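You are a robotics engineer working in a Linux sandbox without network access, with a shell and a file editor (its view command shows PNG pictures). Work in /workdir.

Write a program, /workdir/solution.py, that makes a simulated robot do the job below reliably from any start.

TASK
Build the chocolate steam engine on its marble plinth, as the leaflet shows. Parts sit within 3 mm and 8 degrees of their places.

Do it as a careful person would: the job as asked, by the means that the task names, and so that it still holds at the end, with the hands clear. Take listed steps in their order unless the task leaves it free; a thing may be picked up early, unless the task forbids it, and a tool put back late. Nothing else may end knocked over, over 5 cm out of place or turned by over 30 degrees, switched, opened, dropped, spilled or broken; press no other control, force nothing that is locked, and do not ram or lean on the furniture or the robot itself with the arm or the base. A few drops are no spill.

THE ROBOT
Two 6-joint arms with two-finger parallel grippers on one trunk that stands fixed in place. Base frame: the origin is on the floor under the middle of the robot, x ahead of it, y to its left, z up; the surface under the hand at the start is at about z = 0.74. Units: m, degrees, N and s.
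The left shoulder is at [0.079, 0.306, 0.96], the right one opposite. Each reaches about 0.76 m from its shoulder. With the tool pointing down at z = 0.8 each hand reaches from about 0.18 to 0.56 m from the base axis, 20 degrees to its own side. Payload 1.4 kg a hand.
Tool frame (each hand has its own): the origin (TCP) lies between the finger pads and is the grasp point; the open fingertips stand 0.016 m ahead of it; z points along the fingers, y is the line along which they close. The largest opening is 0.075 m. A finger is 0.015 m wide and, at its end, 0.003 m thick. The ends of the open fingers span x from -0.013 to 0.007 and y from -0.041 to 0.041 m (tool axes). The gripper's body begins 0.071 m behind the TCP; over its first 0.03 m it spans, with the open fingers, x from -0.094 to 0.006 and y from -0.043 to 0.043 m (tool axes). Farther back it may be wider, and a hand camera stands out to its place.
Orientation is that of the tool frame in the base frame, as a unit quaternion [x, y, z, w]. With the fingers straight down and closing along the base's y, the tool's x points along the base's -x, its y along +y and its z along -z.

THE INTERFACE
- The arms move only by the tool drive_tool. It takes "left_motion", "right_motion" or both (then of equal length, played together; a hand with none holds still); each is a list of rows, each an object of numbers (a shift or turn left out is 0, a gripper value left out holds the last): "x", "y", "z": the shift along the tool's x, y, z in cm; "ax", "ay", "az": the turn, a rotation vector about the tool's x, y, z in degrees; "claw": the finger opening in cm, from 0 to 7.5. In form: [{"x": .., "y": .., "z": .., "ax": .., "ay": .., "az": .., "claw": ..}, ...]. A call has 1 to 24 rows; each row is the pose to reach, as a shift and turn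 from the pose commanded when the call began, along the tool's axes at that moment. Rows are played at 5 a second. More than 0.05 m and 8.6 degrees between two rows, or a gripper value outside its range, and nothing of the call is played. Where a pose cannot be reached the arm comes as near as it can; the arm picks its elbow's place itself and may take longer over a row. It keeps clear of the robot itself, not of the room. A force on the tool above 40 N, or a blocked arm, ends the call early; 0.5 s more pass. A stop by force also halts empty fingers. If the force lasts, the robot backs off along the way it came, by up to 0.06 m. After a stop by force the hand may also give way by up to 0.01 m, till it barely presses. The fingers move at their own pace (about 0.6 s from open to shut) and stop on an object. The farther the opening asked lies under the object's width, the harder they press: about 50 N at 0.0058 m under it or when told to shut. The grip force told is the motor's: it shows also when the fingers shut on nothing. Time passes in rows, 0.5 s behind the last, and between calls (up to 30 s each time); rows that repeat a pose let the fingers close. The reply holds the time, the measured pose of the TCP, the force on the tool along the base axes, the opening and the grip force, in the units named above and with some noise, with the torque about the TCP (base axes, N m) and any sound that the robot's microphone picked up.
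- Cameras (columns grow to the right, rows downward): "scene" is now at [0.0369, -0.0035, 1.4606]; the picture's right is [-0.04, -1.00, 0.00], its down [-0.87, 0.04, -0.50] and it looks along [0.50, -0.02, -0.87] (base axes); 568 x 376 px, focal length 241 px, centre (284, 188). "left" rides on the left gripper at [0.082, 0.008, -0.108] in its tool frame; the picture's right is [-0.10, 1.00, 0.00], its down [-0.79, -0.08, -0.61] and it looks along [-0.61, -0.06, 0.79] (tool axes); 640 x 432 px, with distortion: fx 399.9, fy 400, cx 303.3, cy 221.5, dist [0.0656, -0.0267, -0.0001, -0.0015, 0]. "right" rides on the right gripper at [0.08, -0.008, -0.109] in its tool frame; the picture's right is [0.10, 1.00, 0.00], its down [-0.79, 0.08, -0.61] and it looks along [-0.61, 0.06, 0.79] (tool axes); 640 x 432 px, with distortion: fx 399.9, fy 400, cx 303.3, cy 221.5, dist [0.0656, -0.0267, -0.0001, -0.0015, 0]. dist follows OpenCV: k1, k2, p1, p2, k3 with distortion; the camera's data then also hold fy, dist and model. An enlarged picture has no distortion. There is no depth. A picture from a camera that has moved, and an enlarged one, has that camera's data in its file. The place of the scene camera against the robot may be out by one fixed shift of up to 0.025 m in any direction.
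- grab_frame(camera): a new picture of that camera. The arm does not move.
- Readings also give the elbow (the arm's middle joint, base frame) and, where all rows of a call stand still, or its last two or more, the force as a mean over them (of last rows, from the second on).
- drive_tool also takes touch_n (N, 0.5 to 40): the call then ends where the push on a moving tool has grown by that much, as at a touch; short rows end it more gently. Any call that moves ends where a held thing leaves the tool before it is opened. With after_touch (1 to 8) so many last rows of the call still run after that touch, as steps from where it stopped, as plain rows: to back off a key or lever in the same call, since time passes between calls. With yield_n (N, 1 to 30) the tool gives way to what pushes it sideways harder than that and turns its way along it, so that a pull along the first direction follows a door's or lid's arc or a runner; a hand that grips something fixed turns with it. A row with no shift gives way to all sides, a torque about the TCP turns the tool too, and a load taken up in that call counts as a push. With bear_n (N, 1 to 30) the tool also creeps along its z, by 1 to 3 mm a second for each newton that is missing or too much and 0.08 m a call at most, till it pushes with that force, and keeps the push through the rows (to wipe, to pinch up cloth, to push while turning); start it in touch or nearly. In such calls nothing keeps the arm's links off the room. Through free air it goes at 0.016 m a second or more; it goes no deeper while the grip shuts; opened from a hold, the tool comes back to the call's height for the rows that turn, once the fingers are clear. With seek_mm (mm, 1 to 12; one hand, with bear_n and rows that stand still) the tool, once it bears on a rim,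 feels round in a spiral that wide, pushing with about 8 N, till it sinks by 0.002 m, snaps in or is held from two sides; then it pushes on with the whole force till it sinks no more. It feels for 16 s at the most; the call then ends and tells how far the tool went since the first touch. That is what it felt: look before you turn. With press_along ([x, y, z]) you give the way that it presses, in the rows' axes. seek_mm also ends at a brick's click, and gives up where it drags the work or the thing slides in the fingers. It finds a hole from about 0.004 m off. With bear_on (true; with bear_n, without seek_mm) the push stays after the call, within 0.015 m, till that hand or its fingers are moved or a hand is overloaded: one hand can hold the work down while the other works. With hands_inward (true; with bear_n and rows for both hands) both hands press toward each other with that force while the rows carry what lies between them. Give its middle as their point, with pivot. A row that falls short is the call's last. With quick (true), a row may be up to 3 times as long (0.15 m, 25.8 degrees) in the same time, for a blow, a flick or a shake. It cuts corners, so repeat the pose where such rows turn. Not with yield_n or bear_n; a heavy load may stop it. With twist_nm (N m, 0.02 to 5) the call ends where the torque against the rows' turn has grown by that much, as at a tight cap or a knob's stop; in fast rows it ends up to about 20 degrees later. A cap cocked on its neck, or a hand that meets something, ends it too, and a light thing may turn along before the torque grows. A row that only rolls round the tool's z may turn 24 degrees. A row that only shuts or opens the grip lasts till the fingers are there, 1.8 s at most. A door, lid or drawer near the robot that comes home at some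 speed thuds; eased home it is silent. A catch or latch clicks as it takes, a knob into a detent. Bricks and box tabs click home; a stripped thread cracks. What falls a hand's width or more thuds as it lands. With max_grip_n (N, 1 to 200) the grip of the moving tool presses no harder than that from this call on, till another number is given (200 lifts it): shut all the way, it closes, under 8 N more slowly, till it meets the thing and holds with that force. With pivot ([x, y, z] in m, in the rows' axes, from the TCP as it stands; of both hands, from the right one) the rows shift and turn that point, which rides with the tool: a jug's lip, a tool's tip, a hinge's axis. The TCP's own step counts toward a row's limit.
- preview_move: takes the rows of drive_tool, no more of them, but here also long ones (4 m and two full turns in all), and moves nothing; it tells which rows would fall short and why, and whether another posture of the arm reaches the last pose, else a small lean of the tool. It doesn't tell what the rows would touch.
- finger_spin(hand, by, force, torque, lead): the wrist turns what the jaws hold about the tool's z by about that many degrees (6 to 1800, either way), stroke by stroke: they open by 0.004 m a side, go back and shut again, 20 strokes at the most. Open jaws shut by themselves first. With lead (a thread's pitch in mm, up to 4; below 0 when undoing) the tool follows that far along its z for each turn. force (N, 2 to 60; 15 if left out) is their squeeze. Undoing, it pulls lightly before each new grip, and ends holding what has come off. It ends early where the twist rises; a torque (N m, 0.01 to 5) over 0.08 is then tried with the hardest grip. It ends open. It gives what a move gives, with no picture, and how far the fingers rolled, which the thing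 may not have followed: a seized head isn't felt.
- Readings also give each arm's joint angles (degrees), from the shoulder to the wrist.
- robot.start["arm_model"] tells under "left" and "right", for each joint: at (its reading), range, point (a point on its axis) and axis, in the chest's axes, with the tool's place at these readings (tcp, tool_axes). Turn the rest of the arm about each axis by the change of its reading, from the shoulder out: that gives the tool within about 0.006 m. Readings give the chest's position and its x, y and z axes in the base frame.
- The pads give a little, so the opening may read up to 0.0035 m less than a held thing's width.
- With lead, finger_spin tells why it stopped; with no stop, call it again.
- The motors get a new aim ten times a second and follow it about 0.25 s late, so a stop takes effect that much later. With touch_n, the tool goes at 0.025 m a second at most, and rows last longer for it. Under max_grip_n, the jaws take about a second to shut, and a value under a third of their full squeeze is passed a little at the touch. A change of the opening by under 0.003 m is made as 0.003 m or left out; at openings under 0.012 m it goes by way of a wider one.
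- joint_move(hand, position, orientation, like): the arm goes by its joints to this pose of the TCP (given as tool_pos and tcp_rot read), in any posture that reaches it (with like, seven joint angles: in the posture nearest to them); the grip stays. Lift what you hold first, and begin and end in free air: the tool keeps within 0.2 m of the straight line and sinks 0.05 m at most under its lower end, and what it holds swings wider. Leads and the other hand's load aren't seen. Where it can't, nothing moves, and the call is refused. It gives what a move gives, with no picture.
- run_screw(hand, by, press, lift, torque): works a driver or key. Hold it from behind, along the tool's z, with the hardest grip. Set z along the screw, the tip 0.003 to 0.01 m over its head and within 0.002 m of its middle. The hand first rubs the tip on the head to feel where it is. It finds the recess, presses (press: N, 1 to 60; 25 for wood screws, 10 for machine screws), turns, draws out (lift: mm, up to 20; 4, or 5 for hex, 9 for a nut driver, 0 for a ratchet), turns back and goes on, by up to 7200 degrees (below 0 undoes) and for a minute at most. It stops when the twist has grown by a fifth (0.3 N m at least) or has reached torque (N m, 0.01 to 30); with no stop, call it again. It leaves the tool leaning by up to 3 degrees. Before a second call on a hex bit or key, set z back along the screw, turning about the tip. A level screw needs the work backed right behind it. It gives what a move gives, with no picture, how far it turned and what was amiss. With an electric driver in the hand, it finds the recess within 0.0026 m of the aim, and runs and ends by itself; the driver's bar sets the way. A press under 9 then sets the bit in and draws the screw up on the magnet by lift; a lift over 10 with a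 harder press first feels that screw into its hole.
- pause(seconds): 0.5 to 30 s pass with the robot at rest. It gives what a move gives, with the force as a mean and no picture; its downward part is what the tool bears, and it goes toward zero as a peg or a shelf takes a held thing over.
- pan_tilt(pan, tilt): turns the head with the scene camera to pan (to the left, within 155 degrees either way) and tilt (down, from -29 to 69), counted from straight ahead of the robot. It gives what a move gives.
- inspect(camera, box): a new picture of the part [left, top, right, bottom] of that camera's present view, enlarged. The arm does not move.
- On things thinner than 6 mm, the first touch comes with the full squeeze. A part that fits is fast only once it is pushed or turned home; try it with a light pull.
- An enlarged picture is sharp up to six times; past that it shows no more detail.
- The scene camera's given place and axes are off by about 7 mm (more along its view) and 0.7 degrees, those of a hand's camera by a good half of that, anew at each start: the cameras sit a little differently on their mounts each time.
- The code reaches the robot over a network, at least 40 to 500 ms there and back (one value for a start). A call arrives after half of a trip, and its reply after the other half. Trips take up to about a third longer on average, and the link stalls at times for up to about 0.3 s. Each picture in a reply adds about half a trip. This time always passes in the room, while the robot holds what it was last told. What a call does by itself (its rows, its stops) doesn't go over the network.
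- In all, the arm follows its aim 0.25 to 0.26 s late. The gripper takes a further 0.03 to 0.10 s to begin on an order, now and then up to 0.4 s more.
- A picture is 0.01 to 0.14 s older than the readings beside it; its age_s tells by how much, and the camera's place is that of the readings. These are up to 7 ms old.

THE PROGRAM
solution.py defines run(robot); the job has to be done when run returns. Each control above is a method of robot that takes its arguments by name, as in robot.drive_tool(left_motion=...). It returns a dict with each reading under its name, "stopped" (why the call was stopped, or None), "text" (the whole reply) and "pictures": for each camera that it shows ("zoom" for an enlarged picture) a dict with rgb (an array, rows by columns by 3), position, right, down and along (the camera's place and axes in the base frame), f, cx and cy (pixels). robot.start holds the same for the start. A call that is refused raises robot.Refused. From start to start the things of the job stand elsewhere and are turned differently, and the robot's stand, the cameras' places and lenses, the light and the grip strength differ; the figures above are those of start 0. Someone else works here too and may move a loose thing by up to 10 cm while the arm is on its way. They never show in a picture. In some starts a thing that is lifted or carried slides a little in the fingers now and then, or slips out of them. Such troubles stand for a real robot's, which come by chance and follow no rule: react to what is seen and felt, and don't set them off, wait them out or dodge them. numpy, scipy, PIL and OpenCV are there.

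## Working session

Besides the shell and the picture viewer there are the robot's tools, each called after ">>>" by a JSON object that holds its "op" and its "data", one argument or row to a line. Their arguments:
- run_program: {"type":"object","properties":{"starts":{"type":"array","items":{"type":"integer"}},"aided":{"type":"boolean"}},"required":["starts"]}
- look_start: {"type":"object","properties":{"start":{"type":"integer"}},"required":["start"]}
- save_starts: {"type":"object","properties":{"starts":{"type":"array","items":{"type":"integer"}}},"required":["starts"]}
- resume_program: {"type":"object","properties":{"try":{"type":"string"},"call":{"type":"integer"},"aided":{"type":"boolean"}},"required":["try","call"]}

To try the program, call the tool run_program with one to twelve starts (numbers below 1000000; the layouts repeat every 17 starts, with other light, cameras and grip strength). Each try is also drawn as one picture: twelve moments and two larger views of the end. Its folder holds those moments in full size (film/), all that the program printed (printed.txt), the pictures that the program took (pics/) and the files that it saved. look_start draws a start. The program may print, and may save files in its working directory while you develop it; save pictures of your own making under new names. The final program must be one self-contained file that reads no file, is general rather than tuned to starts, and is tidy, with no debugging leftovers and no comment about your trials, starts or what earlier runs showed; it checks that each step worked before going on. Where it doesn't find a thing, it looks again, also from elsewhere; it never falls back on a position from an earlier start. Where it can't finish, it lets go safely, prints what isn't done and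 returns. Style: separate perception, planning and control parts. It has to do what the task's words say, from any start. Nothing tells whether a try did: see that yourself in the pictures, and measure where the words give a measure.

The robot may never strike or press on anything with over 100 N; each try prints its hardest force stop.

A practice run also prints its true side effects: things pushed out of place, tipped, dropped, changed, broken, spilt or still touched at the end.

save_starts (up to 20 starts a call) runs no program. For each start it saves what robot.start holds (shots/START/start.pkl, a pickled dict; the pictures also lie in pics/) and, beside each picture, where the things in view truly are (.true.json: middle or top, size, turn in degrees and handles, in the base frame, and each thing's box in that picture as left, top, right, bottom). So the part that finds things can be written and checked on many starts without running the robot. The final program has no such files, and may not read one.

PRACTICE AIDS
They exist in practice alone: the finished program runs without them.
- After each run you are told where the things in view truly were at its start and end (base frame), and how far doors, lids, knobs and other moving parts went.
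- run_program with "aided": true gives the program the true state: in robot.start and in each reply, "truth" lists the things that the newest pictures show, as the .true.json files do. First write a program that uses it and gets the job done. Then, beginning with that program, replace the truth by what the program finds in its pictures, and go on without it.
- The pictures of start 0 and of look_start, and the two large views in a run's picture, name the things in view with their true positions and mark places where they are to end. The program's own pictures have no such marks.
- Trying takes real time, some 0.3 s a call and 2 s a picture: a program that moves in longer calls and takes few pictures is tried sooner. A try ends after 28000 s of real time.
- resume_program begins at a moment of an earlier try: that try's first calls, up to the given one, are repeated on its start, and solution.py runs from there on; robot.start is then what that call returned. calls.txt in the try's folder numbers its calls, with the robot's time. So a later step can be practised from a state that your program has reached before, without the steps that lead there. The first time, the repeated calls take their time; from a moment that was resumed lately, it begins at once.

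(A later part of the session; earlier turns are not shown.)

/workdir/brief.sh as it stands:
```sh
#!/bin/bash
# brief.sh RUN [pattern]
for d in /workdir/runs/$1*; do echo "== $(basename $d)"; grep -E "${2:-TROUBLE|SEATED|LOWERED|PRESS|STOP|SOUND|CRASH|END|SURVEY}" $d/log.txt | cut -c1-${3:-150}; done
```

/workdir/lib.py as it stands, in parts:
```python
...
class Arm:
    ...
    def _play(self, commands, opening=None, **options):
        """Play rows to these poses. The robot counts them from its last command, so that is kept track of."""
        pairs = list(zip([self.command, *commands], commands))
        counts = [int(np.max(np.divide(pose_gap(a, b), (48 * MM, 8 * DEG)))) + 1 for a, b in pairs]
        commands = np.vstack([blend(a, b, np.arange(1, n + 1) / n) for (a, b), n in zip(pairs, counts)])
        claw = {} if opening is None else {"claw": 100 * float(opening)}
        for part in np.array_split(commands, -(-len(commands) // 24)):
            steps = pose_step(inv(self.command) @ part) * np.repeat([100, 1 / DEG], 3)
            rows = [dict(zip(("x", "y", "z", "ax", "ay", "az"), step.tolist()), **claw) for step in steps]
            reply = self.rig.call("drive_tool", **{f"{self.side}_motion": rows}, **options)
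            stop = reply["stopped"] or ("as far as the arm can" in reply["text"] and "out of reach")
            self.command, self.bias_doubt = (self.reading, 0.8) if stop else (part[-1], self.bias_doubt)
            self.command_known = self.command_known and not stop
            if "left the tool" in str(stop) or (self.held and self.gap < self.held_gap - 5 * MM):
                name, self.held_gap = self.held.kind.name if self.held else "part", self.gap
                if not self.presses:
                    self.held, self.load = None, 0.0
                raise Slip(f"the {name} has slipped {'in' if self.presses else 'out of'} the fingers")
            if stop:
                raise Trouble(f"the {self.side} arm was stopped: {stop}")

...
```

```bash
cd /workdir; cat src/64_sliding.py; cat src/62_paths.py; cat build.py; cat ed.py; wc -l src/*.py solution.py
```

```text
# ======================================================================================
# Planning: sliding things to where the arms can work on them
# ======================================================================================

STROKE, STROKE_SHARES, FINGERTIP = 45 * MM, np.array([[0], [0.3], [0.6], [1]]), np.array([2, 0, 15]) * MM
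SITE_SHIFT, SITE_TURN, OVERSHOOT = 33 * MM, 21 * DEG, 1.3
EASY_SEATING, HOPELESS_SEATING = 4.0, 25.0


def stays_clear(thing, goals, others):
    """For each goal, whether the thing can slide there without meeting the others."""
    ways = np.array([blend(thing.pose, goal, np.linspace(0, 1, 7)) for goal in goals])
    room = clearance(moved(ways, 4 * MM * Z), part_balls(thing.shape), others, 3 * MM, False)
    return room.min(1) > room[:, 0] - 0.5 * MM


def is_precarious(thing, transfer):
    """Whether a part lies so far out that taking it in this way might well push it out of reach."""
    tall = thing.corners[:, 2].max() > TABLE_Z + 42 * MM
    return transfer.taking_cost > (10 if tall else 7) and stakes(thing.pose) > 3


def dragging_stroke(model, thing, others):
    """The tool pose at which the shut fingertips bear on a far part, and the shift that draws it in; or None.

    A round part follows them only if they bear on it beyond its middle.
    """
    outward = unit((thing.centre - ARM_BASE[model.side]) * (1, 1, 0))
    pulls = -STROKE * rot(np.array([0, 20, -20, 40, -40, 60, -60])[:, None] * DEG * Z) @ outward
    pull = pulls[stays_clear(thing, moved(thing.pose, pulls), others).argmax()]
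    beyond, tilt, roll = np.reshape(np.meshgrid(np.arange(-8 if thing.shape.spin_axis is None else 1, 5) / 10,
                                                np.arange(30, 81, 5) * DEG, np.arange(-90, 91, 30) * DEG), (3, -1, 1))
    spots = thing.centre + beyond * ((thing.corners - thing.centre) @ outward).max() * outward
    tools = pose(hand_turns(np.arctan2(outward[1], outward[0]), tilt, roll), spots) @ shift(-FINGERTIP)
    lifts, balls = np.arange(thing.shape.radius, -10 * MM, -1 * MM)[:, None] * Z, hand_balls(0)
    touches = clearance(moved(tools, lifts[:, None]), balls[balls[:, 2] > 0], [thing], 1 * MM, False) < 0
    tools = moved(tools, lifts[touches.argmax(0)])
    sweep = moved(tools, np.vstack([15 * MM * Z, STROKE_SHARES * pull])[:, None])
    room = model.joints(sweep, 1)[1].min(0)
    clear = np.minimum.accumulate(clearance(sweep, balls, others, 10 * MM))[-2:]
    tips_only = touches.any(0) & (clearance(tools, balls, [thing], 1 * MM, False) > -1.5 * MM)
    fine, shares = tips_only & (room > 1 * DEG) & (clear > 1 * MM), STROKE_SHARES[-2:]
    worth = 3 * beyond[:, 0] - tilt[:, 0] + clear / (10 * MM) + np.minimum(room / (8 * DEG), 1) + 2.5 * shares
    length, best = np.unravel_index(np.where(fine, worth, -np.inf).argmax(), fine.shape)
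    return (tools[best], shares[length] * pull) if fine.any() else None


def awkwardness(scene, models, T, seats):
    """For each of these seats, how much harder than is easy it would be to fill with the plinth at that pose."""
    site, costs = Scene(), []
    site.things = [t.at(T) if t.kind is PLINTH else t for t in scene.things if t.kind in FIXTURES]
    for seat in SEATS:
        part = Thing(site.seat_pose(seat), seat.kind.shape, None, seat.kind, seat)
        if seat in seats:
            costs.append(TransferPlanner(site, models, part, [seat]).seating_cost(HOPELESS_SEATING))
        site.things.append(part)
    return np.maximum(np.array(costs) - EASY_SEATING, 0)


def better_site(scene, models):
    """A slide of the bare plinth, by a little, that makes the engine much easier to build; None if there is none."""
    plinth = scene.first(PLINTH)
    present = awkwardness(scene, models, plinth.pose, SEATS)
    if present.sum() < 8:
        return None
    shifts = np.vstack([0 * X, SITE_SHIFT * turns_about(Z, 8)[2:7, :3, 0]])
    turns = pose(rot(np.array([0, -SITE_TURN, SITE_TURN])[:, None] * Z))
    poses = moved(plinth.pose @ turns, shifts[:, None]).reshape(-1, 4, 4)[1:]
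    farther = [blend(plinth.pose, T, 1.1) for T in poses]
    poses = poses[stays_clear(plinth, farther, scene.without(plinth) + scene.bounds)]
    worst = [SEATS[k] for k in np.argsort(-present)[:4]]
    poses = sorted(poses, key=lambda T: awkwardness(scene, models, T, worst).sum())[:4]
    fees = [awkwardness(scene, models, T, SEATS).sum() for T in poses]
    transfer = TransferPlanner(scene, models, plinth, []).plan_slide(poses, fees) if poses else None
    return transfer if transfer and transfer.cost < present.sum() - 3 else None


# ======================================================================================
# Planning: free ways for an arm, and places to look from
# ======================================================================================

def parked(side):
    """Joint angles at which the hand is high over its shoulder, out of the other's way and the scene camera's."""
    return np.array([38 if side == "left" else -38, -30, 90, 80, 0, 0]) * DEG


def joint_line(vias, step=1.5 * DEG):
    parts = [np.linspace(a, b, int(np.abs(b - a).max() / step) + 2)[1:] for a, b in zip(vias, vias[1:])]
    return np.vstack([vias[0]] + parts)


def free_way(model, start, goal, balls, obstacles, margin):
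    """Joint readings from start to goal, as low as keeps the balls on the tool that margin clear; None if none does.

    Near both ends the way may be as close to things as the ends themselves are.
    """
    ends = model.tool(np.array([start, goal]))
    at_ends = np.minimum(clearance(ends, balls, obstacles, margin), margin) - 1 * MM
    radial = unit((ends[:, :3, 3] - ARM_BASE[model.side]) * (1, 1, 0))
    best, best_slack = None, -margin / 2
    for level, inward in itertools.product(TABLE_Z + np.array([0, 90, 130, 170, 220, 280]) * MM, (0, 0.06, 0.14)):
        raised = moved(ends, np.maximum(level - ends[:, 2, 3:], 0) * Z - inward * radial)
        vias = within_limits(model.joints(raised, 1)[0], 3 * DEG) if level > TABLE_Z or inward else []
        way = joint_line([start, *vias, goal])
        tools = model.tool(way)
        from_ends = np.linalg.norm(tools[:, None, :3, 3] - ends[:, :3, 3], axis=-1)
        needed = np.minimum((at_ends + 0.2 * from_ends).min(1), margin)
        slack = (clearance(tools, balls, obstacles, margin) - needed).min()
        if slack >= 0:
            return way
        if slack > best_slack:
            best, best_slack = way, slack
    return best


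def last_astride(tools, gap, opening, things):
    """How far along a way of tool poses the hand has to go before its fingers may move from that gap to another."""
    swept = np.vstack([hand_balls(width) for width in np.linspace(opening, gap, 4)])
    return int(clearance(tools[:len(tools) // 2 + 1], swept, things, 15 * MM, False).argmax())


def clear_above(model, tool, balls, obstacles):
    """Joint readings that put the tool just high enough over that pose to be well clear, or as high as it reaches."""
    raised = moved(tool, (LIFT + np.arange(5)[:, None] * 12 * MM) * Z)
    q, room = model.joints(raised)
    reached = max(np.cumprod(room > 3 * DEG).sum(), 1)
    return q[clearance(raised[:reached], balls, obstacles, 20 * MM).argmax()]


def way_down(tool, balls, obstacles, lowest, margin=7 * MM):
    """The sideways offset that leaves most room to come down to that far over a tool pose.

    Also gives the height below which the way straight down is narrow.
    """
    heights = np.arange(lowest, LIFT + 50 * MM, 3 * MM)
    offsets = np.vstack([0 * X] + [reach * MM * turns_about(Z, 8)[:, :3, 0] for reach in (2, 4, 6)])
    lacking = margin - clearance(moved(tool, offsets[:, None] + heights[:, None] * Z), balls, obstacles, margin)
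    best = (np.sum(lacking ** 2, 1) + 0.3 * np.sum(offsets ** 2, 1)).argmin()
    return offsets[best], max(heights[lacking[0] > 0.5 * MM], default=0) + 3 * MM


def parting_gap(tool, width, obstacles):
    """The opening at which to leave a part of that width: as wide as the fingers have room for."""
    sweep = drawn_back(tool, np.linspace(0, HOVER, 6)[:, None])
    spares = SPARE_TO_LEAVE + np.array([0, 2, 4, 6, 9, 12]) * MM
    rooms = [clearance(sweep, hand_balls(width + spare), obstacles, 10 * MM).min() for spare in spares]
    return width + spares[np.argmax(np.minimum(rooms, spares / 2 - 0.5 * MM))]


def hand_turns(heading, tilt, roll):
    """Orientations of a tool that leans by tilt from pointing down, toward that heading, and is rolled about itself."""
    return rot(heading * Z) @ rot((np.pi / 2 - tilt) * Y) @ rot(roll * X) @ TOOL_AT_ZERO


def viewpoints(model, obstacles, target, distance, count, margin, blockers=()):
    """Joint readings at which the hand camera has the target above the fingers and not behind the blockers.

    They are as unlike each other, and the readings of the last look, as may be; where room is scarce, farther off.
    """
    outward = np.arctan2(*(target - ARM_BASE[model.side])[1::-1])
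    grid = np.meshgrid(np.arange(-45, 46, 15), np.arange(-15, 61, 15), np.arange(-105, 106, 15), (0, 40 * MM))
    swing, tilt, roll, farther = np.reshape(grid, (4, -1, 1))
    aims = apply(model.mount, (distance + farther) * unit([0, -0.25, 1]))
    tools = pose(hand_turns(outward + swing * DEG, tilt * DEG, roll * DEG), target) @ shift(-aims)
    q, room = model.joints(tools, 1)
    sights = unit((tools @ model.mount)[:, :3, 3] - target)
    fine = np.flatnonzero((room > 10 * DEG) & (np.abs(q[:, 4]) < 50 * DEG) & (sights[:, 2] > 0.35))
    if len(fine):
        fine = fine[clearance(tools[fine], hand_balls(WIDEST)[::3], obstacles, margin) >= margin - 1e-9]
    if not len(fine):
        return viewpoints(model, obstacles, target, distance + 0.08, count, margin, blockers) if distance < 0.32 else []
    q, sights = q[fine], sights[fine]
    lines = shift(target + np.linspace(15 * MM, 120 * MM, 12)[:, None, None] * sights)
    worth = 2 * sights[:, 2] - 3 * (clearance(lines, np.zeros((1, 4)), blockers, 4 * MM, False).min(0) < 3 * MM)
    worth -= 0.1 * np.abs(q[:, 4:]).sum(1) + farther[fine, 0] / (60 * MM)
    last_sight = unit((model.tool(model.last_q) @ model.mount)[:3, 3] - target)
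    traits, chosen = np.hstack([q, 3 * sights]), [np.r_[model.last_q, 3 * last_sight]]
    for _ in range(count):
        novelty = np.linalg.norm(traits[:, None] - chosen, axis=-1).min(1)
        chosen.append(traits[np.argmax(np.minimum(novelty, 2.5) + worth)])
    return [trait[:6] for trait in chosen[1:]]
"""build.py [main.py] : concatenate src/*.py (+ an experiment) into solution.py; lib.py is always the plain library."""
import sys,glob
parts=''.join(open(f).read() for f in sorted(glob.glob('/workdir/src/*.py')))
open('/workdir/lib.py','w').write(parts)
extra=''.join('\n\n'+open(f).read() for f in sys.argv[1:])
open('/workdir/solution.py','w').write(parts+extra)
class Ed:
    def __init__(s,p): s.p='/workdir/src/'+p; s.t=open(s.p).read()
    def __call__(s,a,b):
        assert s.t.count(a)==1,(s.t.count(a),a); s.t=s.t.replace(a,b); return s
    def between(s,a,b,new):
        """replace from the start of a up to the start of b"""
        assert s.t.count(a)==1,(s.t.count(a),a); i=s.t.index(a); j=s.t.index(b,i+1) if b else len(s.t); s.t=s.t[:i]+new+s.t[j:]; return s
    def __enter__(s): return s
    def __exit__(s,e,*a):
        if e is None: open(s.p,'w').write(s.t)
    89 src/10_geometry.py
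    77 src/20_kinematics.py
   170 src/30_solids.py
   298 src/40_catalogue.py
   189 src/50_pictures.py
   190 src/52_fitting.py
   222 src/54_finding.py
   402 src/56_scene.py
   403 src/60_grasping.py
   106 src/62_paths.py
    77 src/64_sliding.py
   322 src/70_control.py
   643 src/80_task.py
  3188 solution.py
  6376 total
```

```bash
cd /workdir; ls runs | wc -l; for d in runs/*; do f=$d/printed.txt; [ -f $f ] || continue; n=$(grep -c "slipped" $f); if [ $n -gt 0 ]; then echo "$d: $(grep -o 'the [a-z ]* has slipped [a-z]*' $f | sed 's/the //; s/ has slipped//' | tr '\n' ',') => $(tail -1 $f | cut -c1-60)"; fi; done; df -h /workdir | tail -1; cat exp/resume.py; cat tmp/resume.txt; cat exp/dbg.py | head -120
```

```text
199
runs/016_start12: sand dome out, => Trouble: the truffle doesn't sit in its place.
runs/016_start6: steam dome out, => <run_path>.Trouble: drive_tool was refused: row 1 steps fart
runs/017_start20: wheelset out, => The engine is built.
runs/017_start23: wheelset out,footplate out, => Not in place: roof.
runs/017_start26: sand dome out, => Not in place: steam dome, truffle, truffle, roof.
runs/017_start29: lamp out, => Not in place: boiler, lamp, funnel, steam dome, sand dome, t
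runs/021_start4: footplate out, => Not in place: bunker, cab, lamp, funnel, steam dome, sand do
runs/024_start39: roof out, => The engine is built.
runs/024_start8: roof out, => The engine is built.
runs/028_start46: boiler out, => The engine is built.
runs/029_start19: boiler out,bunker out, => The engine is built.
runs/029_start49: footplate out, => The engine is built.
runs/029_start73: boiler out, => Not in place: boiler, bunker, cab, lamp, funnel, steam dome,
runs/030_start32: sand dome out, => The engine is built.
runs/042_start73: footplate out, => Not in place: wheelset, wheelset, wheelset, footplate, boile
runs/046_start38: footplate out,boiler out, => The engine is built.
runs/046_start64: steam dome out, => The engine is built.
runs/046_start71: wheelset out, => The engine is built.
runs/048_start104: steam dome out,truffle out,truffle out, => The engine is built.
runs/048_start105: footplate out, => The engine is built.
runs/048_start107: roof out, => Not in place: cab, roof.
runs/048_start109: wheelset out,boiler out, => Not in place: boiler, bunker, cab, lamp, funnel, steam dome,
runs/059_start112: cab out, => The engine is built.
runs/064_start130: roof out, => The engine is built.
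runs/065_start143: cab out,cab out, => The engine is built.
runs/065_start146: bunker out, => The engine is built.
runs/066_start158: footplate out, => The engine is built.
runs/067_start162: wheelset out,footplate out, => Not in place: footplate, boiler, bunker, cab, lamp, funnel, 
runs/067_start170: boiler out,boiler out, => The engine is built.
/dev/vda        252G   28G   54G  35% /
# ---- development add-on: go on from a saved state
Rig.frame_size=lambda self,c: np.array((568,376) if c=='scene' else (640,432))
_K={k.name:k for k in FIXTURES+PARTS}
@wrap(Builder,'__init__')
def _(old,self,robot):
    robot.start=dict(robot.pause(seconds=0.5)); old(self,robot)
    S=min((pickle.load(open(p,'rb')) for p in open('/workdir/tmp/resume.txt').read().split()),key=lambda S:sum(np.abs(S['arms'][k][5]-self.arms[k].q).sum() for k in SIDES))
    self.scene.things=[Thing(T,_K[n].shape,sp,_K[n],None if s is None else SEATS[s]) for n,T,s,sp in S['things']]
    for side,(state,cov,mount,last_q,tint,q,gap,held) in S['arms'].items():
        a=self.arms[side]; m=a.model; m.state,m.covariance,m.mount,m.last_q,m.mount_measured,a.tint,a.bias_doubt=state,cov,mount,last_q,True,tint,0.9
        a.command_known=False; a.regain_command()
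        if held: a.hold(Held(held[1],_K[held[0]].shape,kind=_K[held[0]],anchor=held[1],width=max(held[2]+MM,20*MM*(held[0]=='truffle'))))
    self.failures,self.active,self.uncalibrated,self.sited=S['failures'],self.arms.get(S['active']),[],True
    if self.active: self.origin=self.active.tool@self.active.held.pose if self.active.held else None
    Watcher.measure_hand=lambda *a:True
    rec=Builder.recover; first=[1]
    Builder.recover=lambda s,t: first.pop() if first else rec(s,t)
    self.inspected=not self.scene.missing(self.watcher.not_in_hand())
/workdir/runs/060_start118/state0538.pkl
/workdir/runs/060_start122/state0812.pkl
/workdir/runs/060_start119/state0451.pkl
# ---- development add-on: logging and overlays
import time, pickle, traceback
_T0=time.process_time(); _LOG=open('log.txt','w'); _REC=open('looks.pkl','wb'); _N=[0]; _B=[None]; _CALLS=[0]
np.set_printoptions(precision=1,suppress=True,linewidth=200)
_U=np.r_[[1e3]*3,[1/DEG]*3]
def log(*a):
    print(f'[{_CALLS[0]:4d}]',*[' '.join(str(x).split()).replace('[ ','[').replace(' ]',']') for x in a],file=_LOG,flush=True)
def dump_things(things): return [(t.kind.name,t.pose,SEATS.index(t.seat) if t.seat else None,t.spread) for t in things]
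def dump_held(a): return a.held and (a.held.kind.name,a.held.pose,a.held_gap)
def dump_state(b): return dict(things=dump_things(b.scene.things),arms={s:(a.model.state.copy(),a.model.covariance.copy(),a.model.mount,a.model.last_q,a.tint,a.q,a.gap,dump_held(a)) for s,a in b.arms.items()},head=b.watcher.head.camera and b.watcher.head.camera.pose,failures=list(b.failures),active=b.active and b.active.side)
def wrap(cls,name):
    def deco(f):
        old=getattr(cls,name); setattr(cls,name,lambda *a,**k:f(old,*a,**k))
    return deco
def record(view,**k):
    _N[0]+=1; cv2.imwrite(f'look{_N[0]:03d}.jpg',np.clip(view.raw+.5,0,255).astype(np.uint8)[...,::-1],[cv2.IMWRITE_JPEG_QUALITY,96,cv2.IMWRITE_JPEG_SAMPLING_FACTOR,cv2.IMWRITE_JPEG_SAMPLING_FACTOR_444])
    pickle.dump(dict(n=_N[0],f=view.f,centre=view.middle+.5,tint=view.table_colour[:2],prior=view.prior,camera=view.camera.pose,things=dump_things(_B[0].scene.things),**k),_REC); _REC.flush()
@wrap(View,'__init__')
def _(old,self,rgb,*a): old(self,rgb,*a); self.raw=rgb; self.prior=(self.camera.pose,self.camera.spread)
@wrap(Builder,'__init__')
def _(old,self,robot): old(self,robot); _B[0]=self
@wrap(Rig,'call')
def _(old,self,control,**k):
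    _CALLS[0]+=1; g0={s:self.readings[s+'_finger_gap'] for s in SIDES}; r=old(self,control,**k)
    for s in SIDES:
        if _B[0] and _B[0].arms[s].held and abs(self.readings[s+'_finger_gap']-g0[s])>.35*MM: log('GAPCHANGE',control,round(g0[s]*1e3,1),round(self.readings[s+'_finger_gap']*1e3,1),self.readings[s+'_grasp_force'])
    if r.get('stopped') or 'as far as' in r.get('text',''): log('STOP',r.get('stopped'),[l for l in r['text'].split('\n') if 'as far' in l])
    for l in r.get('text','').split('\n'):
        if 'sound' in l.lower() or 'heard' in l.lower(): log('SOUND',l)
    return r
@wrap(Trouble,'__init__')
def _(old,self,*a): old(self,*a); a and log('TROUBLE',*a)
_lh=locate_held; _lb=locate_body; _H=[None]
def locate_body(*a,**k): r=_lb(*a,**k); _H[0]=(round(r[0],2),r[1]); return r
@wrap(Watcher,'look')
def _(old,self,arm,*a,**k):
    before=arm.tool; g=dump_held(arm); T=dump_things(self.scene.things); view,fit=old(self,arm,*a,**k)
    record(view,before=T,held0=g,held=dump_held(arm),gap=arm.gap,mount=arm.model.mount,side=arm.side,q=arm.q)
    d=pose_step(inv(before)@arm.tool)*_U
    s=' '.join(f'{t.kind.name[:4]}:{fit.support(t)[0]:.2f}/{fit.support(t)[1]}' for t in fit.edges if fit.support(t)[1]>25 and fit.support(t)[0]<.55) if fit else 'NO FIT'
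    h=f'held {_H[0][0]:.2f}/{_H[0][1]} {pose_step(arm.held.pose@inv(g[1]))*_U}' if arm.held and g else ''
    log(f' look{_N[0]} d={np.linalg.norm(d[:3]):.1f}mm {np.linalg.norm(d[3:]):.1f}deg sup {fit.overall_support(fit.edges)[0] if fit else 0:.2f}',s,h); return view,fit
@wrap(Head,'view')
def _(old,self): v=old(self); self.last=v; return v
@wrap(Watcher,'survey')
def _(old,self,*a):
    old(self,*a); record(self.head.last); log(f'SURVEY{_N[0]} missing',[k.name for k in self.scene.missing(FIXTURES+PARTS)])
@wrap(Watcher,'measure_hand')
def _(old,self,arm): r=old(self,arm); log('mount',r,pose_step(inv(nominal_mount(arm.side))@arm.model.mount)*_U); return r
def _F(a): return np.array(a._read("ft_force")).round()
@wrap(Arm,'settle')
def _(old,self,goal,across,up,point=PAD,*a,**k):
    n=_CALLS[0]; m0=self.miss(goal,point); r=old(self,goal,across,up,point,*a,**k); m=self.miss(goal,point)
    if _CALLS[0]>n: log(f'settle {r} n={_CALLS[0]-n} to {m[0]*1e3} {m[1]/DEG:.1f}')
    return r
@wrap(Arm,'travel')
def _(old,self,goal,*a,**k):
    old(self,goal,*a,**k); m=self.miss(self.model.tool(goal)); log(f'travel {self.side[0]} q={(goal/DEG).round().astype(int)} miss {m[0]*1e3} {m[1]/DEG:.1f}')
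def tstr(T):
    ax=T[:3,2]; return f'({T[0,3]*1e3:.0f},{T[1,3]*1e3:.0f},{T[2,3]*1e3:.0f}) {np.arccos(np.clip(abs(ax[2]),0,1))/DEG:.0f}{"v" if ax[2]<0 else "^"} yaw{np.arctan2(T[1,0],T[0,0])/DEG:.0f}'
@wrap(TransferPlanner,'plan')
def _(old,self,in_hand=None):
    t0=time.process_time(); p=old(self,in_hand)
    log(f'PLAN {self.kind.name} {"in hand" if in_hand else tstr(self.thing.pose)} ->',p and f'{p.side[0]} cost {p.cost:.1f}/{p.taking_cost:.0f} w{p.grasp.width*1e3:.0f} {"seat%d"%SEATS.index(p.seat) if p.seat else "table"} {tstr(p.goal@p.grasp.tool)}'+('' if in_hand else f' from {tstr(p.taking(self.thing))}'),f'{time.process_time()-t0:.0f}s'); return p
@wrap(Arm,'close')
def _(old,self,*a): T=self.tool; r=old(self,*a); log(f'CLOSE gap {self.gap*1e3:.1f} F {self._read("grasp_force")} moved {pose_step(inv(T)@self.tool)[:3]*1e3}'); return r
@wrap(Arm,'line')
def _(old,self,goal,*a,**k):
    old(self,goal,*a,**k); m=self.miss(goal); log(f'line miss {m[0]*1e3} {m[1]/DEG:.1f} F={_F(self)}')
@wrap(Arm,'bear')
def _(old,self,load):
    T=self.tool; old(self,load)
    if load<0 or pose_gap(T,self.tool)[0]>1*MM: log(f'PRESS {load} went {(self.tool-T)[:3,3]*1e3} F={_F(self)}')
@wrap(Scene,'relocate_engine')
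def _(old,self,v): r=old(self,v); log(f'ENGINE moved {r*1e3:.1f}'); return r
@wrap(Scene,'forget_unseen')
def _(old,self,v): T=list(self.things); old(self,v); log('FORGOT',[t.kind.name for t in T if t not in self.things])
@wrap(Watcher,'identify')
def _(old,self,arm,t):
    T=t.pose; n=_N[0]; old(self,arm,t); o,a=t.kind.misfit(t.pose,T); log(f'identified {t.kind.name} {o*1e3} {a/DEG:.1f} views {_N[0]-n}')
@wrap(Builder,'lower')
def _(old,self,arm,goal,entry):
    r=old(self,arm,goal,entry); o,a=arm.held.kind.misfit(arm.tool@arm.held.pose,goal()); log(f'LOWERED {r} {self.scene.first(PLINTH).pose[:3,:3].T@o*1e3} {a/DEG:.1f}'); return r
_js=judge_seating
def judge_seating(view,scene,t,seat):
    r=_js(view,scene,t,seat); place=scene.seat_pose(seat)
    if r[0]<1: log('  verdict',t.kind.name,r[0],_H[0],r[1] is not None and _B[0].scene.first(PLINTH).pose[:3,:3].T@t.kind.misfit(r[1],place)[0]*1e3,r[1] is not None and round(t.kind.misfit(r[1],place)[1]/DEG))
    return r
@wrap(Builder,'straighten')
def _(old,self,t):
    P=self.scene.first(PLINTH).pose[:3,:3].T; log('STRAIGHTEN',t.kind.name,P@self.scene.drift(t)*1e3,round(self.scene.aside(t)*1e3,1)); old(self,t); log('STRAIGHTENED',t.kind.name,P@self.scene.drift(t)*1e3,round(self.scene.aside(t)*1e3,1))
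@wrap(TransferPlanner,'plan_slide')
def _(old,self,*a): p=old(self,*a); log('SLIDE',self.kind.name,p and f'{p.side} cost {p.cost:.1f} w{p.grasp.width*1e3:.0f} {tstr(p.taking(self.thing))}'); return p
@wrap(Watcher,'sits')
def _(old,self,arm,t,seat,*a):
    try: return old(self,arm,t,seat,*a)
    finally: o,a=t.kind.misfit(t.pose,self.scene.seat_pose(seat)); log(f'SEATED {t.seat is not None} {t.kind.name} {self.scene.first(PLINTH).pose[:3,:3].T@o*1e3} {a/DEG:.1f}')
@wrap(Watcher,'inspect_engine')
def _(old,self,arm): log('INSPECT'); old(self,arm)
@wrap(Builder,'advance')
def _(old,self):
    pickle.dump(dump_state(self),open(f'state{_CALLS[0]:04d}.pkl','wb')); old(self)
_bs=better_site
def better_site(scene,models):
    t0=time.process_time(); p=_bs(scene,models); P=scene.first(PLINTH).pose
    log('SITE',p and f'{p.side} cost {p.cost:.1f} w{p.grasp.width*1e3:.0f} {(p.goal-P)[:2,3]*1e3} {pose_step(inv(P)@p.goal)[5]/DEG:.0f}',f'{time.process_time()-t0:.0f}s'); return p
_ds=dragging_stroke
def dragging_stroke(model,thing,others):
    r=_ds(model,thing,others); log('STROKE',thing.kind.name,tstr(thing.pose),f'r {np.linalg.norm((thing.centre-ARM_BASE[model.side]-model.state[model.SHIFT])[:2])*1e3:.0f}',r and f'{tstr(r[0])} tip {(apply(r[0],FINGERTIP)-thing.centre)*1e3} q {model.joints(r[0])[0]/DEG} pull {r[1]*1e3}'); return r
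_wd=way_down
def way_down(tool,balls,obstacles,lowest):
    r=_wd(tool,balls,obstacles,lowest)
    if r[1]>lowest+7*MM: log('NARROW',r[0]*1e3,round(r[1]*1e3),round(lowest*1e3))
    return r
@wrap(Watcher,'look_at_engine')
def _(old,self,arm,f):
    r=old(self,arm,f)
    if r[1]<100: log('  engine edges',r[1])
    return r
_run=run
```

```bash
cd /workdir; cp -r src old/src_c19; ./brief.sh 021 "TROUBLE|PLAN footplate" 140 2>/dev/null | grep -A12 start4 | head -20; grep -h "PLAN footplate" runs/0*/log.txt | grep -c " [0-9]*v yaw.* ->" ; grep "PLAN footplate ([-0-9,]*) [0-9]*v" runs/0*/log.txt | cut -c1-150 | head; ls runs/065_start145/state*.pkl | tr '\n' ' '; grep -n "PLAN" runs/065_start145/log.txt | cut -c1-140 | head -40; sed -n 120,200p exp/dbg.py; cat exp/few.py
```

```text
== 021_start4
[  48] TROUBLE the engine is not where it was
[ 161] TROUBLE the engine is not where it was
[ 339] PLAN footplate (704,402,747) 0^ yaw-15 -> l cost 13.6/1 w54 table (347,324,757) 40v yaw-120 from (699,403,764) 40v yaw166 3s
[ 361] PLAN footplate in hand -> l cost 13.3/0 w54 table (374,-43,755) 40v yaw-180 1s
[ 362] TROUBLE the footplate has slipped out of the fingers
[ 372] PLAN footplate (685,404,746) 1^ yaw-14 -> l cost 12.9/1 w54 table (348,325,757) 35v yaw-120 from (680,405,764) 36v yaw166 1s
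[ 394] PLAN footplate in hand -> l cost 11.7/0 w54 table (347,352,758) 35v yaw-120 0s
[ 413] PLAN footplate (351,357,740) 0^ yaw60 -> l cost 7.0/2 w27 seat3 (615,66,827) 30v yaw155 from (342,354,766) 30v yaw150 0s
[ 435] PLAN footplate in hand -> l cost 0.7/0 w27 seat3 (613,67,828) 30v yaw155 0s
[ 517] TROUBLE there is no way to take the bunker to its place
== 021_start7
[ 249] PLAN footplate (404,245,738) 2^ yaw-123 -> l cost 3.7/2 w54 seat3 (504,33,820) 15v yaw-166 from (396,232,756) 14v yaw57 0s
0
runs/065_start145/state0017.pkl runs/065_start145/state0030.pkl runs/065_start145/state0046.pkl runs/065_start145/state0069.pkl runs/065_start145/state0089.pkl runs/065_start145/state0108.pkl runs/065_start145/state0127.pkl runs/065_start145/state0151.pkl runs/065_start145/state0171.pkl runs/065_start145/state0190.pkl runs/065_start145/state0215.pkl runs/065_start145/state0234.pkl runs/065_start145/state0263.pkl runs/065_start145/state0283.pkl runs/065_start145/state0301.pkl runs/065_start145/state0325.pkl runs/065_start145/state0344.pkl runs/065_start145/state0363.pkl runs/065_start145/state0397.pkl runs/065_start145/state0419.pkl runs/065_start145/state0453.pkl runs/065_start145/state0475.pkl runs/065_start145/state0496.pkl runs/065_start145/state0520.pkl runs/065_start145/state0539.pkl runs/065_start145/state0560.pkl runs/065_start145/state0593.pkl runs/065_start145/state0623.pkl runs/065_start145/state0693.pkl runs/065_start145/state0718.pkl runs/065_start145/state0758.pkl runs/065_start145/state0779.pkl runs/065_start145/state0800.pkl runs/065_start145/state0821.pkl runs/065_start145/state0866.pkl runs/065_start145/state0890.pkl runs/065_start145/state0909.pkl runs/065_start145/state0938.pkl runs/065_start145/state0967.pkl runs/065_start145/state1007.pkl runs/065_start145/state1029.pkl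 21:[  46] PLAN wheelset (412,309,761) 9^ yaw90 -> l cost 0.4/0 w51 seat2 (453,158,786) 0v yaw-175 from (411,311,765) 9v yaw90 0s
33:[  69] PLAN wheelset in hand -> l cost 0.0/0 w51 seat2 (453,158,786) 0v yaw-175 0s
47:[  89] PLAN wheelset (433,473,764) 6^ yaw-6 -> l cost 0.0/0 w51 seat0 (341,147,786) 0v yaw-175 from (430,473,768) 6v yaw174 0s
58:[ 108] PLAN wheelset in hand -> l cost 0.0/0 w51 seat0 (342,147,788) 0v yaw-175 0s
71:[ 127] PLAN wheelset (752,451,757) 0^ yaw117 -> l cost 7.8/1 w34 table (366,39,763) 45v yaw120 from (726,440,763) 47v yaw-139 2s
84:[ 151] PLAN wheelset in hand -> l cost 5.3/0 w34 table (366,39,764) 45v yaw122 2s
96:[ 171] PLAN wheelset (379,14,757) 15^ yaw30 -> l cost 0.1/0 w51 seat1 (390,152,786) 15v yaw-175 from (381,14,761) 0v yaw30 0s
107:[ 190] PLAN wheelset in hand -> l cost 0.3/0 w51 seat1 (392,152,786) 15v yaw-175 0s
124:[ 215] PLAN footplate (546,423,745) 0^ yaw-84 -> l cost 1.4/1 w54 seat3 (398,153,820) 0v yaw-175 from (546,420,764) 0v yaw96 0s
135:[ 234] PLAN footplate in hand -> l cost 0.0/0 w54 seat3 (397,153,823) 0v yaw-175 0s
157:[ 263] PLAN boiler (587,120,741) 1^ yaw92 -> l cost 0.4/0 w42 seat4 (366,149,841) 15v yaw-175 from (587,120,771) 15v yaw-88 0s
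169:[ 283] PLAN boiler in hand -> l cost 0.1/0 w42 seat4 (365,149,841) 15v yaw-175 0s
181:[ 301] PLAN bunker (456,-139,746) 1^ yaw4 -> l cost 1.9/0 w32 seat5 (478,165,830) 30v yaw96 from (455,-134,765) 31v yaw94 0s
193:[ 325] PLAN bunker in hand -> l cost 1.1/0 w33 seat5 (478,166,831) 30v yaw95 0s
206:[ 344] PLAN cab (477,24,740) 0^ yaw38 -> l cost 0.0/0 w48 seat6 (437,156,840) 0v yaw-175 from (478,25,770) 0v yaw38 0s
217:[ 363] PLAN cab in hand -> l cost 0.0/0 w49 seat6 (436,156,841) 0v yaw-175 0s
243:[ 397] PLAN lamp (454,-42,740) 1^ yaw0 -> l cost 1.4/1 w16 seat7 (302,142,833) 15v yaw20 from (457,-39,762) 15v yaw-120 1s
255:[ 419] PLAN lamp in hand -> l cost 0.1/0 w17 seat7 (302,142,832) 15v yaw20 0s
281:[ 453] PLAN funnel (469,-296,746) 0^ yaw0 -> r cost 1.6/1 w26 seat8 (334,146,896) 30v yaw125 from (469,-296,783) 30v yaw105 0s
294:[ 475] PLAN funnel in hand -> r cost 0.7/0 w26 seat8 (334,146,894) 30v yaw125 0s
308:[ 496] PLAN steam dome (732,-159,740) 1^ yaw-0 -> r cost 9.7/2 w23 table (435,9,757) 50v yaw-135 from (725,-160,757) 51v yaw-165 2s
321:[ 520] PLAN steam dome in hand -> r cost 6.2/0 w23 table (435,9,756) 50v yaw-135 1s
333:[ 539] PLAN steam dome (442,16,740) 2^ yaw30 -> l cost 1.4/0 w23 seat9 (364,148,879) 0v yaw170 from (440,15,761) 2v yaw30 0s
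345:[ 560] PLAN steam dome in hand -> l cost 0.0/0 w24 seat9 (362,149,880) 1v yaw-175 0s
370:[ 593] PLAN sand dome (371,-230,754) 25v yaw-49 -> r cost 13.8/2 w18 table (444,-107,760) 30v yaw120 from (373,-240,758) 38v yaw-70 3s
377:[ 604] PLAN sand dome (372,-231,741) 9^ yaw103 -> r cost 2.4/1 w18 seat10 (387,148,878) 30v yaw-145 from (369,-231,762) 23v yaw162 0s
387:[ 623] PLAN sand dome in hand -> r cost 1.8/0 w18 seat10 (387,147,882) 30v yaw-144 0s
424:[ 693] PLAN truffle (557,-23,740) 1^ yaw-0 -> l cost 4.7/1 w20 seat12 (477,176,853) 30v yaw-100 from (553,-26,764) 31v yaw30 1s
439:[ 718] PLAN truffle in hand -> l cost 2.4/0 w20 seat12 (477,176,853) 29v yaw-99 0s
468:[ 758] PLAN truffle (442,-362,746) 1^ yaw-0 -> r cost 7.7/0 w20 table (441,13,760) 0v yaw-60 from (442,-360,766) 1v yaw105 2s
482:[ 779] PLAN truffle in hand -> r cost 6.9/0 w20 table (442,13,760) 0v yaw-45 2s
494:[ 800] PLAN truffle (442,14,739) 1^ yaw-150 -> l cost 3.3/1 w20 seat11 (479,147,854) 0v yaw141 from (441,13,764) 1v yaw105 1s
507:[ 821] PLAN truffle in hand -> l cost 0.8/0 w20 seat11 (479,148,854) 1v yaw141 0s
539:[ 866] PLAN roof (646,437,747) 3^ yaw9 -> l cost 3.9/1 w54 seat13 (433,155,877) 30v yaw-175 from (641,436,763) 32v yaw-170 0s
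543:[ 870] PLAN roof (648,437,749) 0^ yaw-78 -> l cost 2.2/0 w48 seat13 (437,160,880) 30v yaw95 from (643,436,769) 30v yaw-169 0s
554:[ 890] PLAN roof in hand -> l cost 1.3/0 w48 seat13 (437,161,882) 29v yaw95 0s
624:[ 967] PLAN sand dome (393,152,863) 29^ yaw153 -> l cost 1.5/1 w18 seat10 (393,147,878) 15v yaw95 from (387,149,883) 14v yaw-144 1s
643:[1007] PLAN sand dome in hand -> l cost 0.4/0 w19 seat10 (393,148,878) 13v yaw95 0s
_run=run
def run(robot):
    try: _run(robot)
    except BaseException: traceback.print_exc(); log('CRASH',traceback.format_exc())
    sc=_B[0].scene; log('DRIFTS',*[f'{t.kind.name[:3]} {sc.aside(t)*1e3:.1f}' for t in filter(None,map(sc.occupant,SEATS))])
    log('END open',[s.kind.name for s in SEATS if not _B[0].scene.occupant(s)],f'cpu {time.process_time()-_T0:.0f}')
def _guard(old,self,*a):
    try: return old(self,*a)
    except Trouble: raise
    except Exception: log('CRASH',traceback.format_exc()); raise
wrap(Builder,'advance')(_guard); wrap(Builder,'recover')(_guard)
@wrap(Scene,'fence')
def _(old,self,v): old(self,v); log('FENCE',[np.abs(b.corners[:,1]).min().round(2) for b in self.bounds[1:]])
@wrap(TransferPlanner,'plan_shift')
def _(old,self,*a): p=old(self,*a); log('SLIDE',self.kind.name,p and f'{p.side} cost {p.cost:.1f} w{p.grasp.width*1e3:.0f}+{p.grasp.spare*1e3:.0f} {tstr(p.taking(self.thing))}'); return p
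@wrap(Arm,'open')
def _(old,self,o): T=self.tool; old(self,o); log(f'OPEN {o*1e3:.1f} gap {self.gap*1e3:.1f} moved {(self.tool-T)[:3,3]*1e3}')
@wrap(Arm,'close')
def _(old,self,f,*a): f<5 and log(f'FROM gap {self.gap*1e3:.1f}'); return old(self,f,*a)
@wrap(Watcher,'look_into')
def _(old,self,arm,seat,s): r=old(self,arm,seat,s); log('LOOKINTO',seat.kind.name,r); return r
# ---- comparison with the truth, in aided runs only (never fed back)
_KEY={'plinth':'plinth','wheelset':'wheelset','footplate':'footplate','boiler':'boiler','funnel':'funnel','steam dome':'steam dome','sand dome':'sand dome','cab':'chocolate cab','roof':'roof','bunker':'bunker','truffle':'truffle','lamp':'lamp'}
def _truth():
    t=_B[0].watcher.head.rig.readings.get('truth'); return (t['things'] if isinstance(t,dict) else t) or []
def _true(kind,near): 
    c=[t for t in _truth() if _KEY[kind.name] in t['name']]; return min(c,key=lambda t:np.linalg.norm(np.array(t['centre'])-near),default=None)
def true_offset(seat,believed):
    sc=_B[0].scene; car=sc.first(seat.carrier); a=_true(car.kind,car.centre)
    if not a: return ''
    off=np.array(a['centre'])-car.centre; want=apply(sc.seat_pose(seat),seat.kind.shape.centre); b=_true(seat.kind,believed+off)
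    if not b: return ''
    R=sc.first(PLINTH).pose[:3,:3].T
    return f"TRUE {seat.kind.name} {R@(np.array(b['centre'])-off-want)*1e3} t{b['tilt']} believed {R@(believed-want)*1e3}"
_SEAT=[None]
@wrap(Builder,'fit')
def _(old,self,arm,seat,g): _SEAT[0]=seat; return old(self,arm,seat,g)
@wrap(Builder,'lower')
def _(old,self,arm,goal,entry):
    r=old(self,arm,goal,entry)
    if _truth(): log('HELD',true_offset(_SEAT[0],apply(arm.tool,arm.held.centre)))
    return r
@wrap(Watcher,'sits')
def _(old,self,arm,t,seat,*a):
    r=old(self,arm,t,seat,*a)
    if _truth(): log('LEFT',true_offset(seat,t.centre))
    return r
MOST_TROUBLES = 12
```

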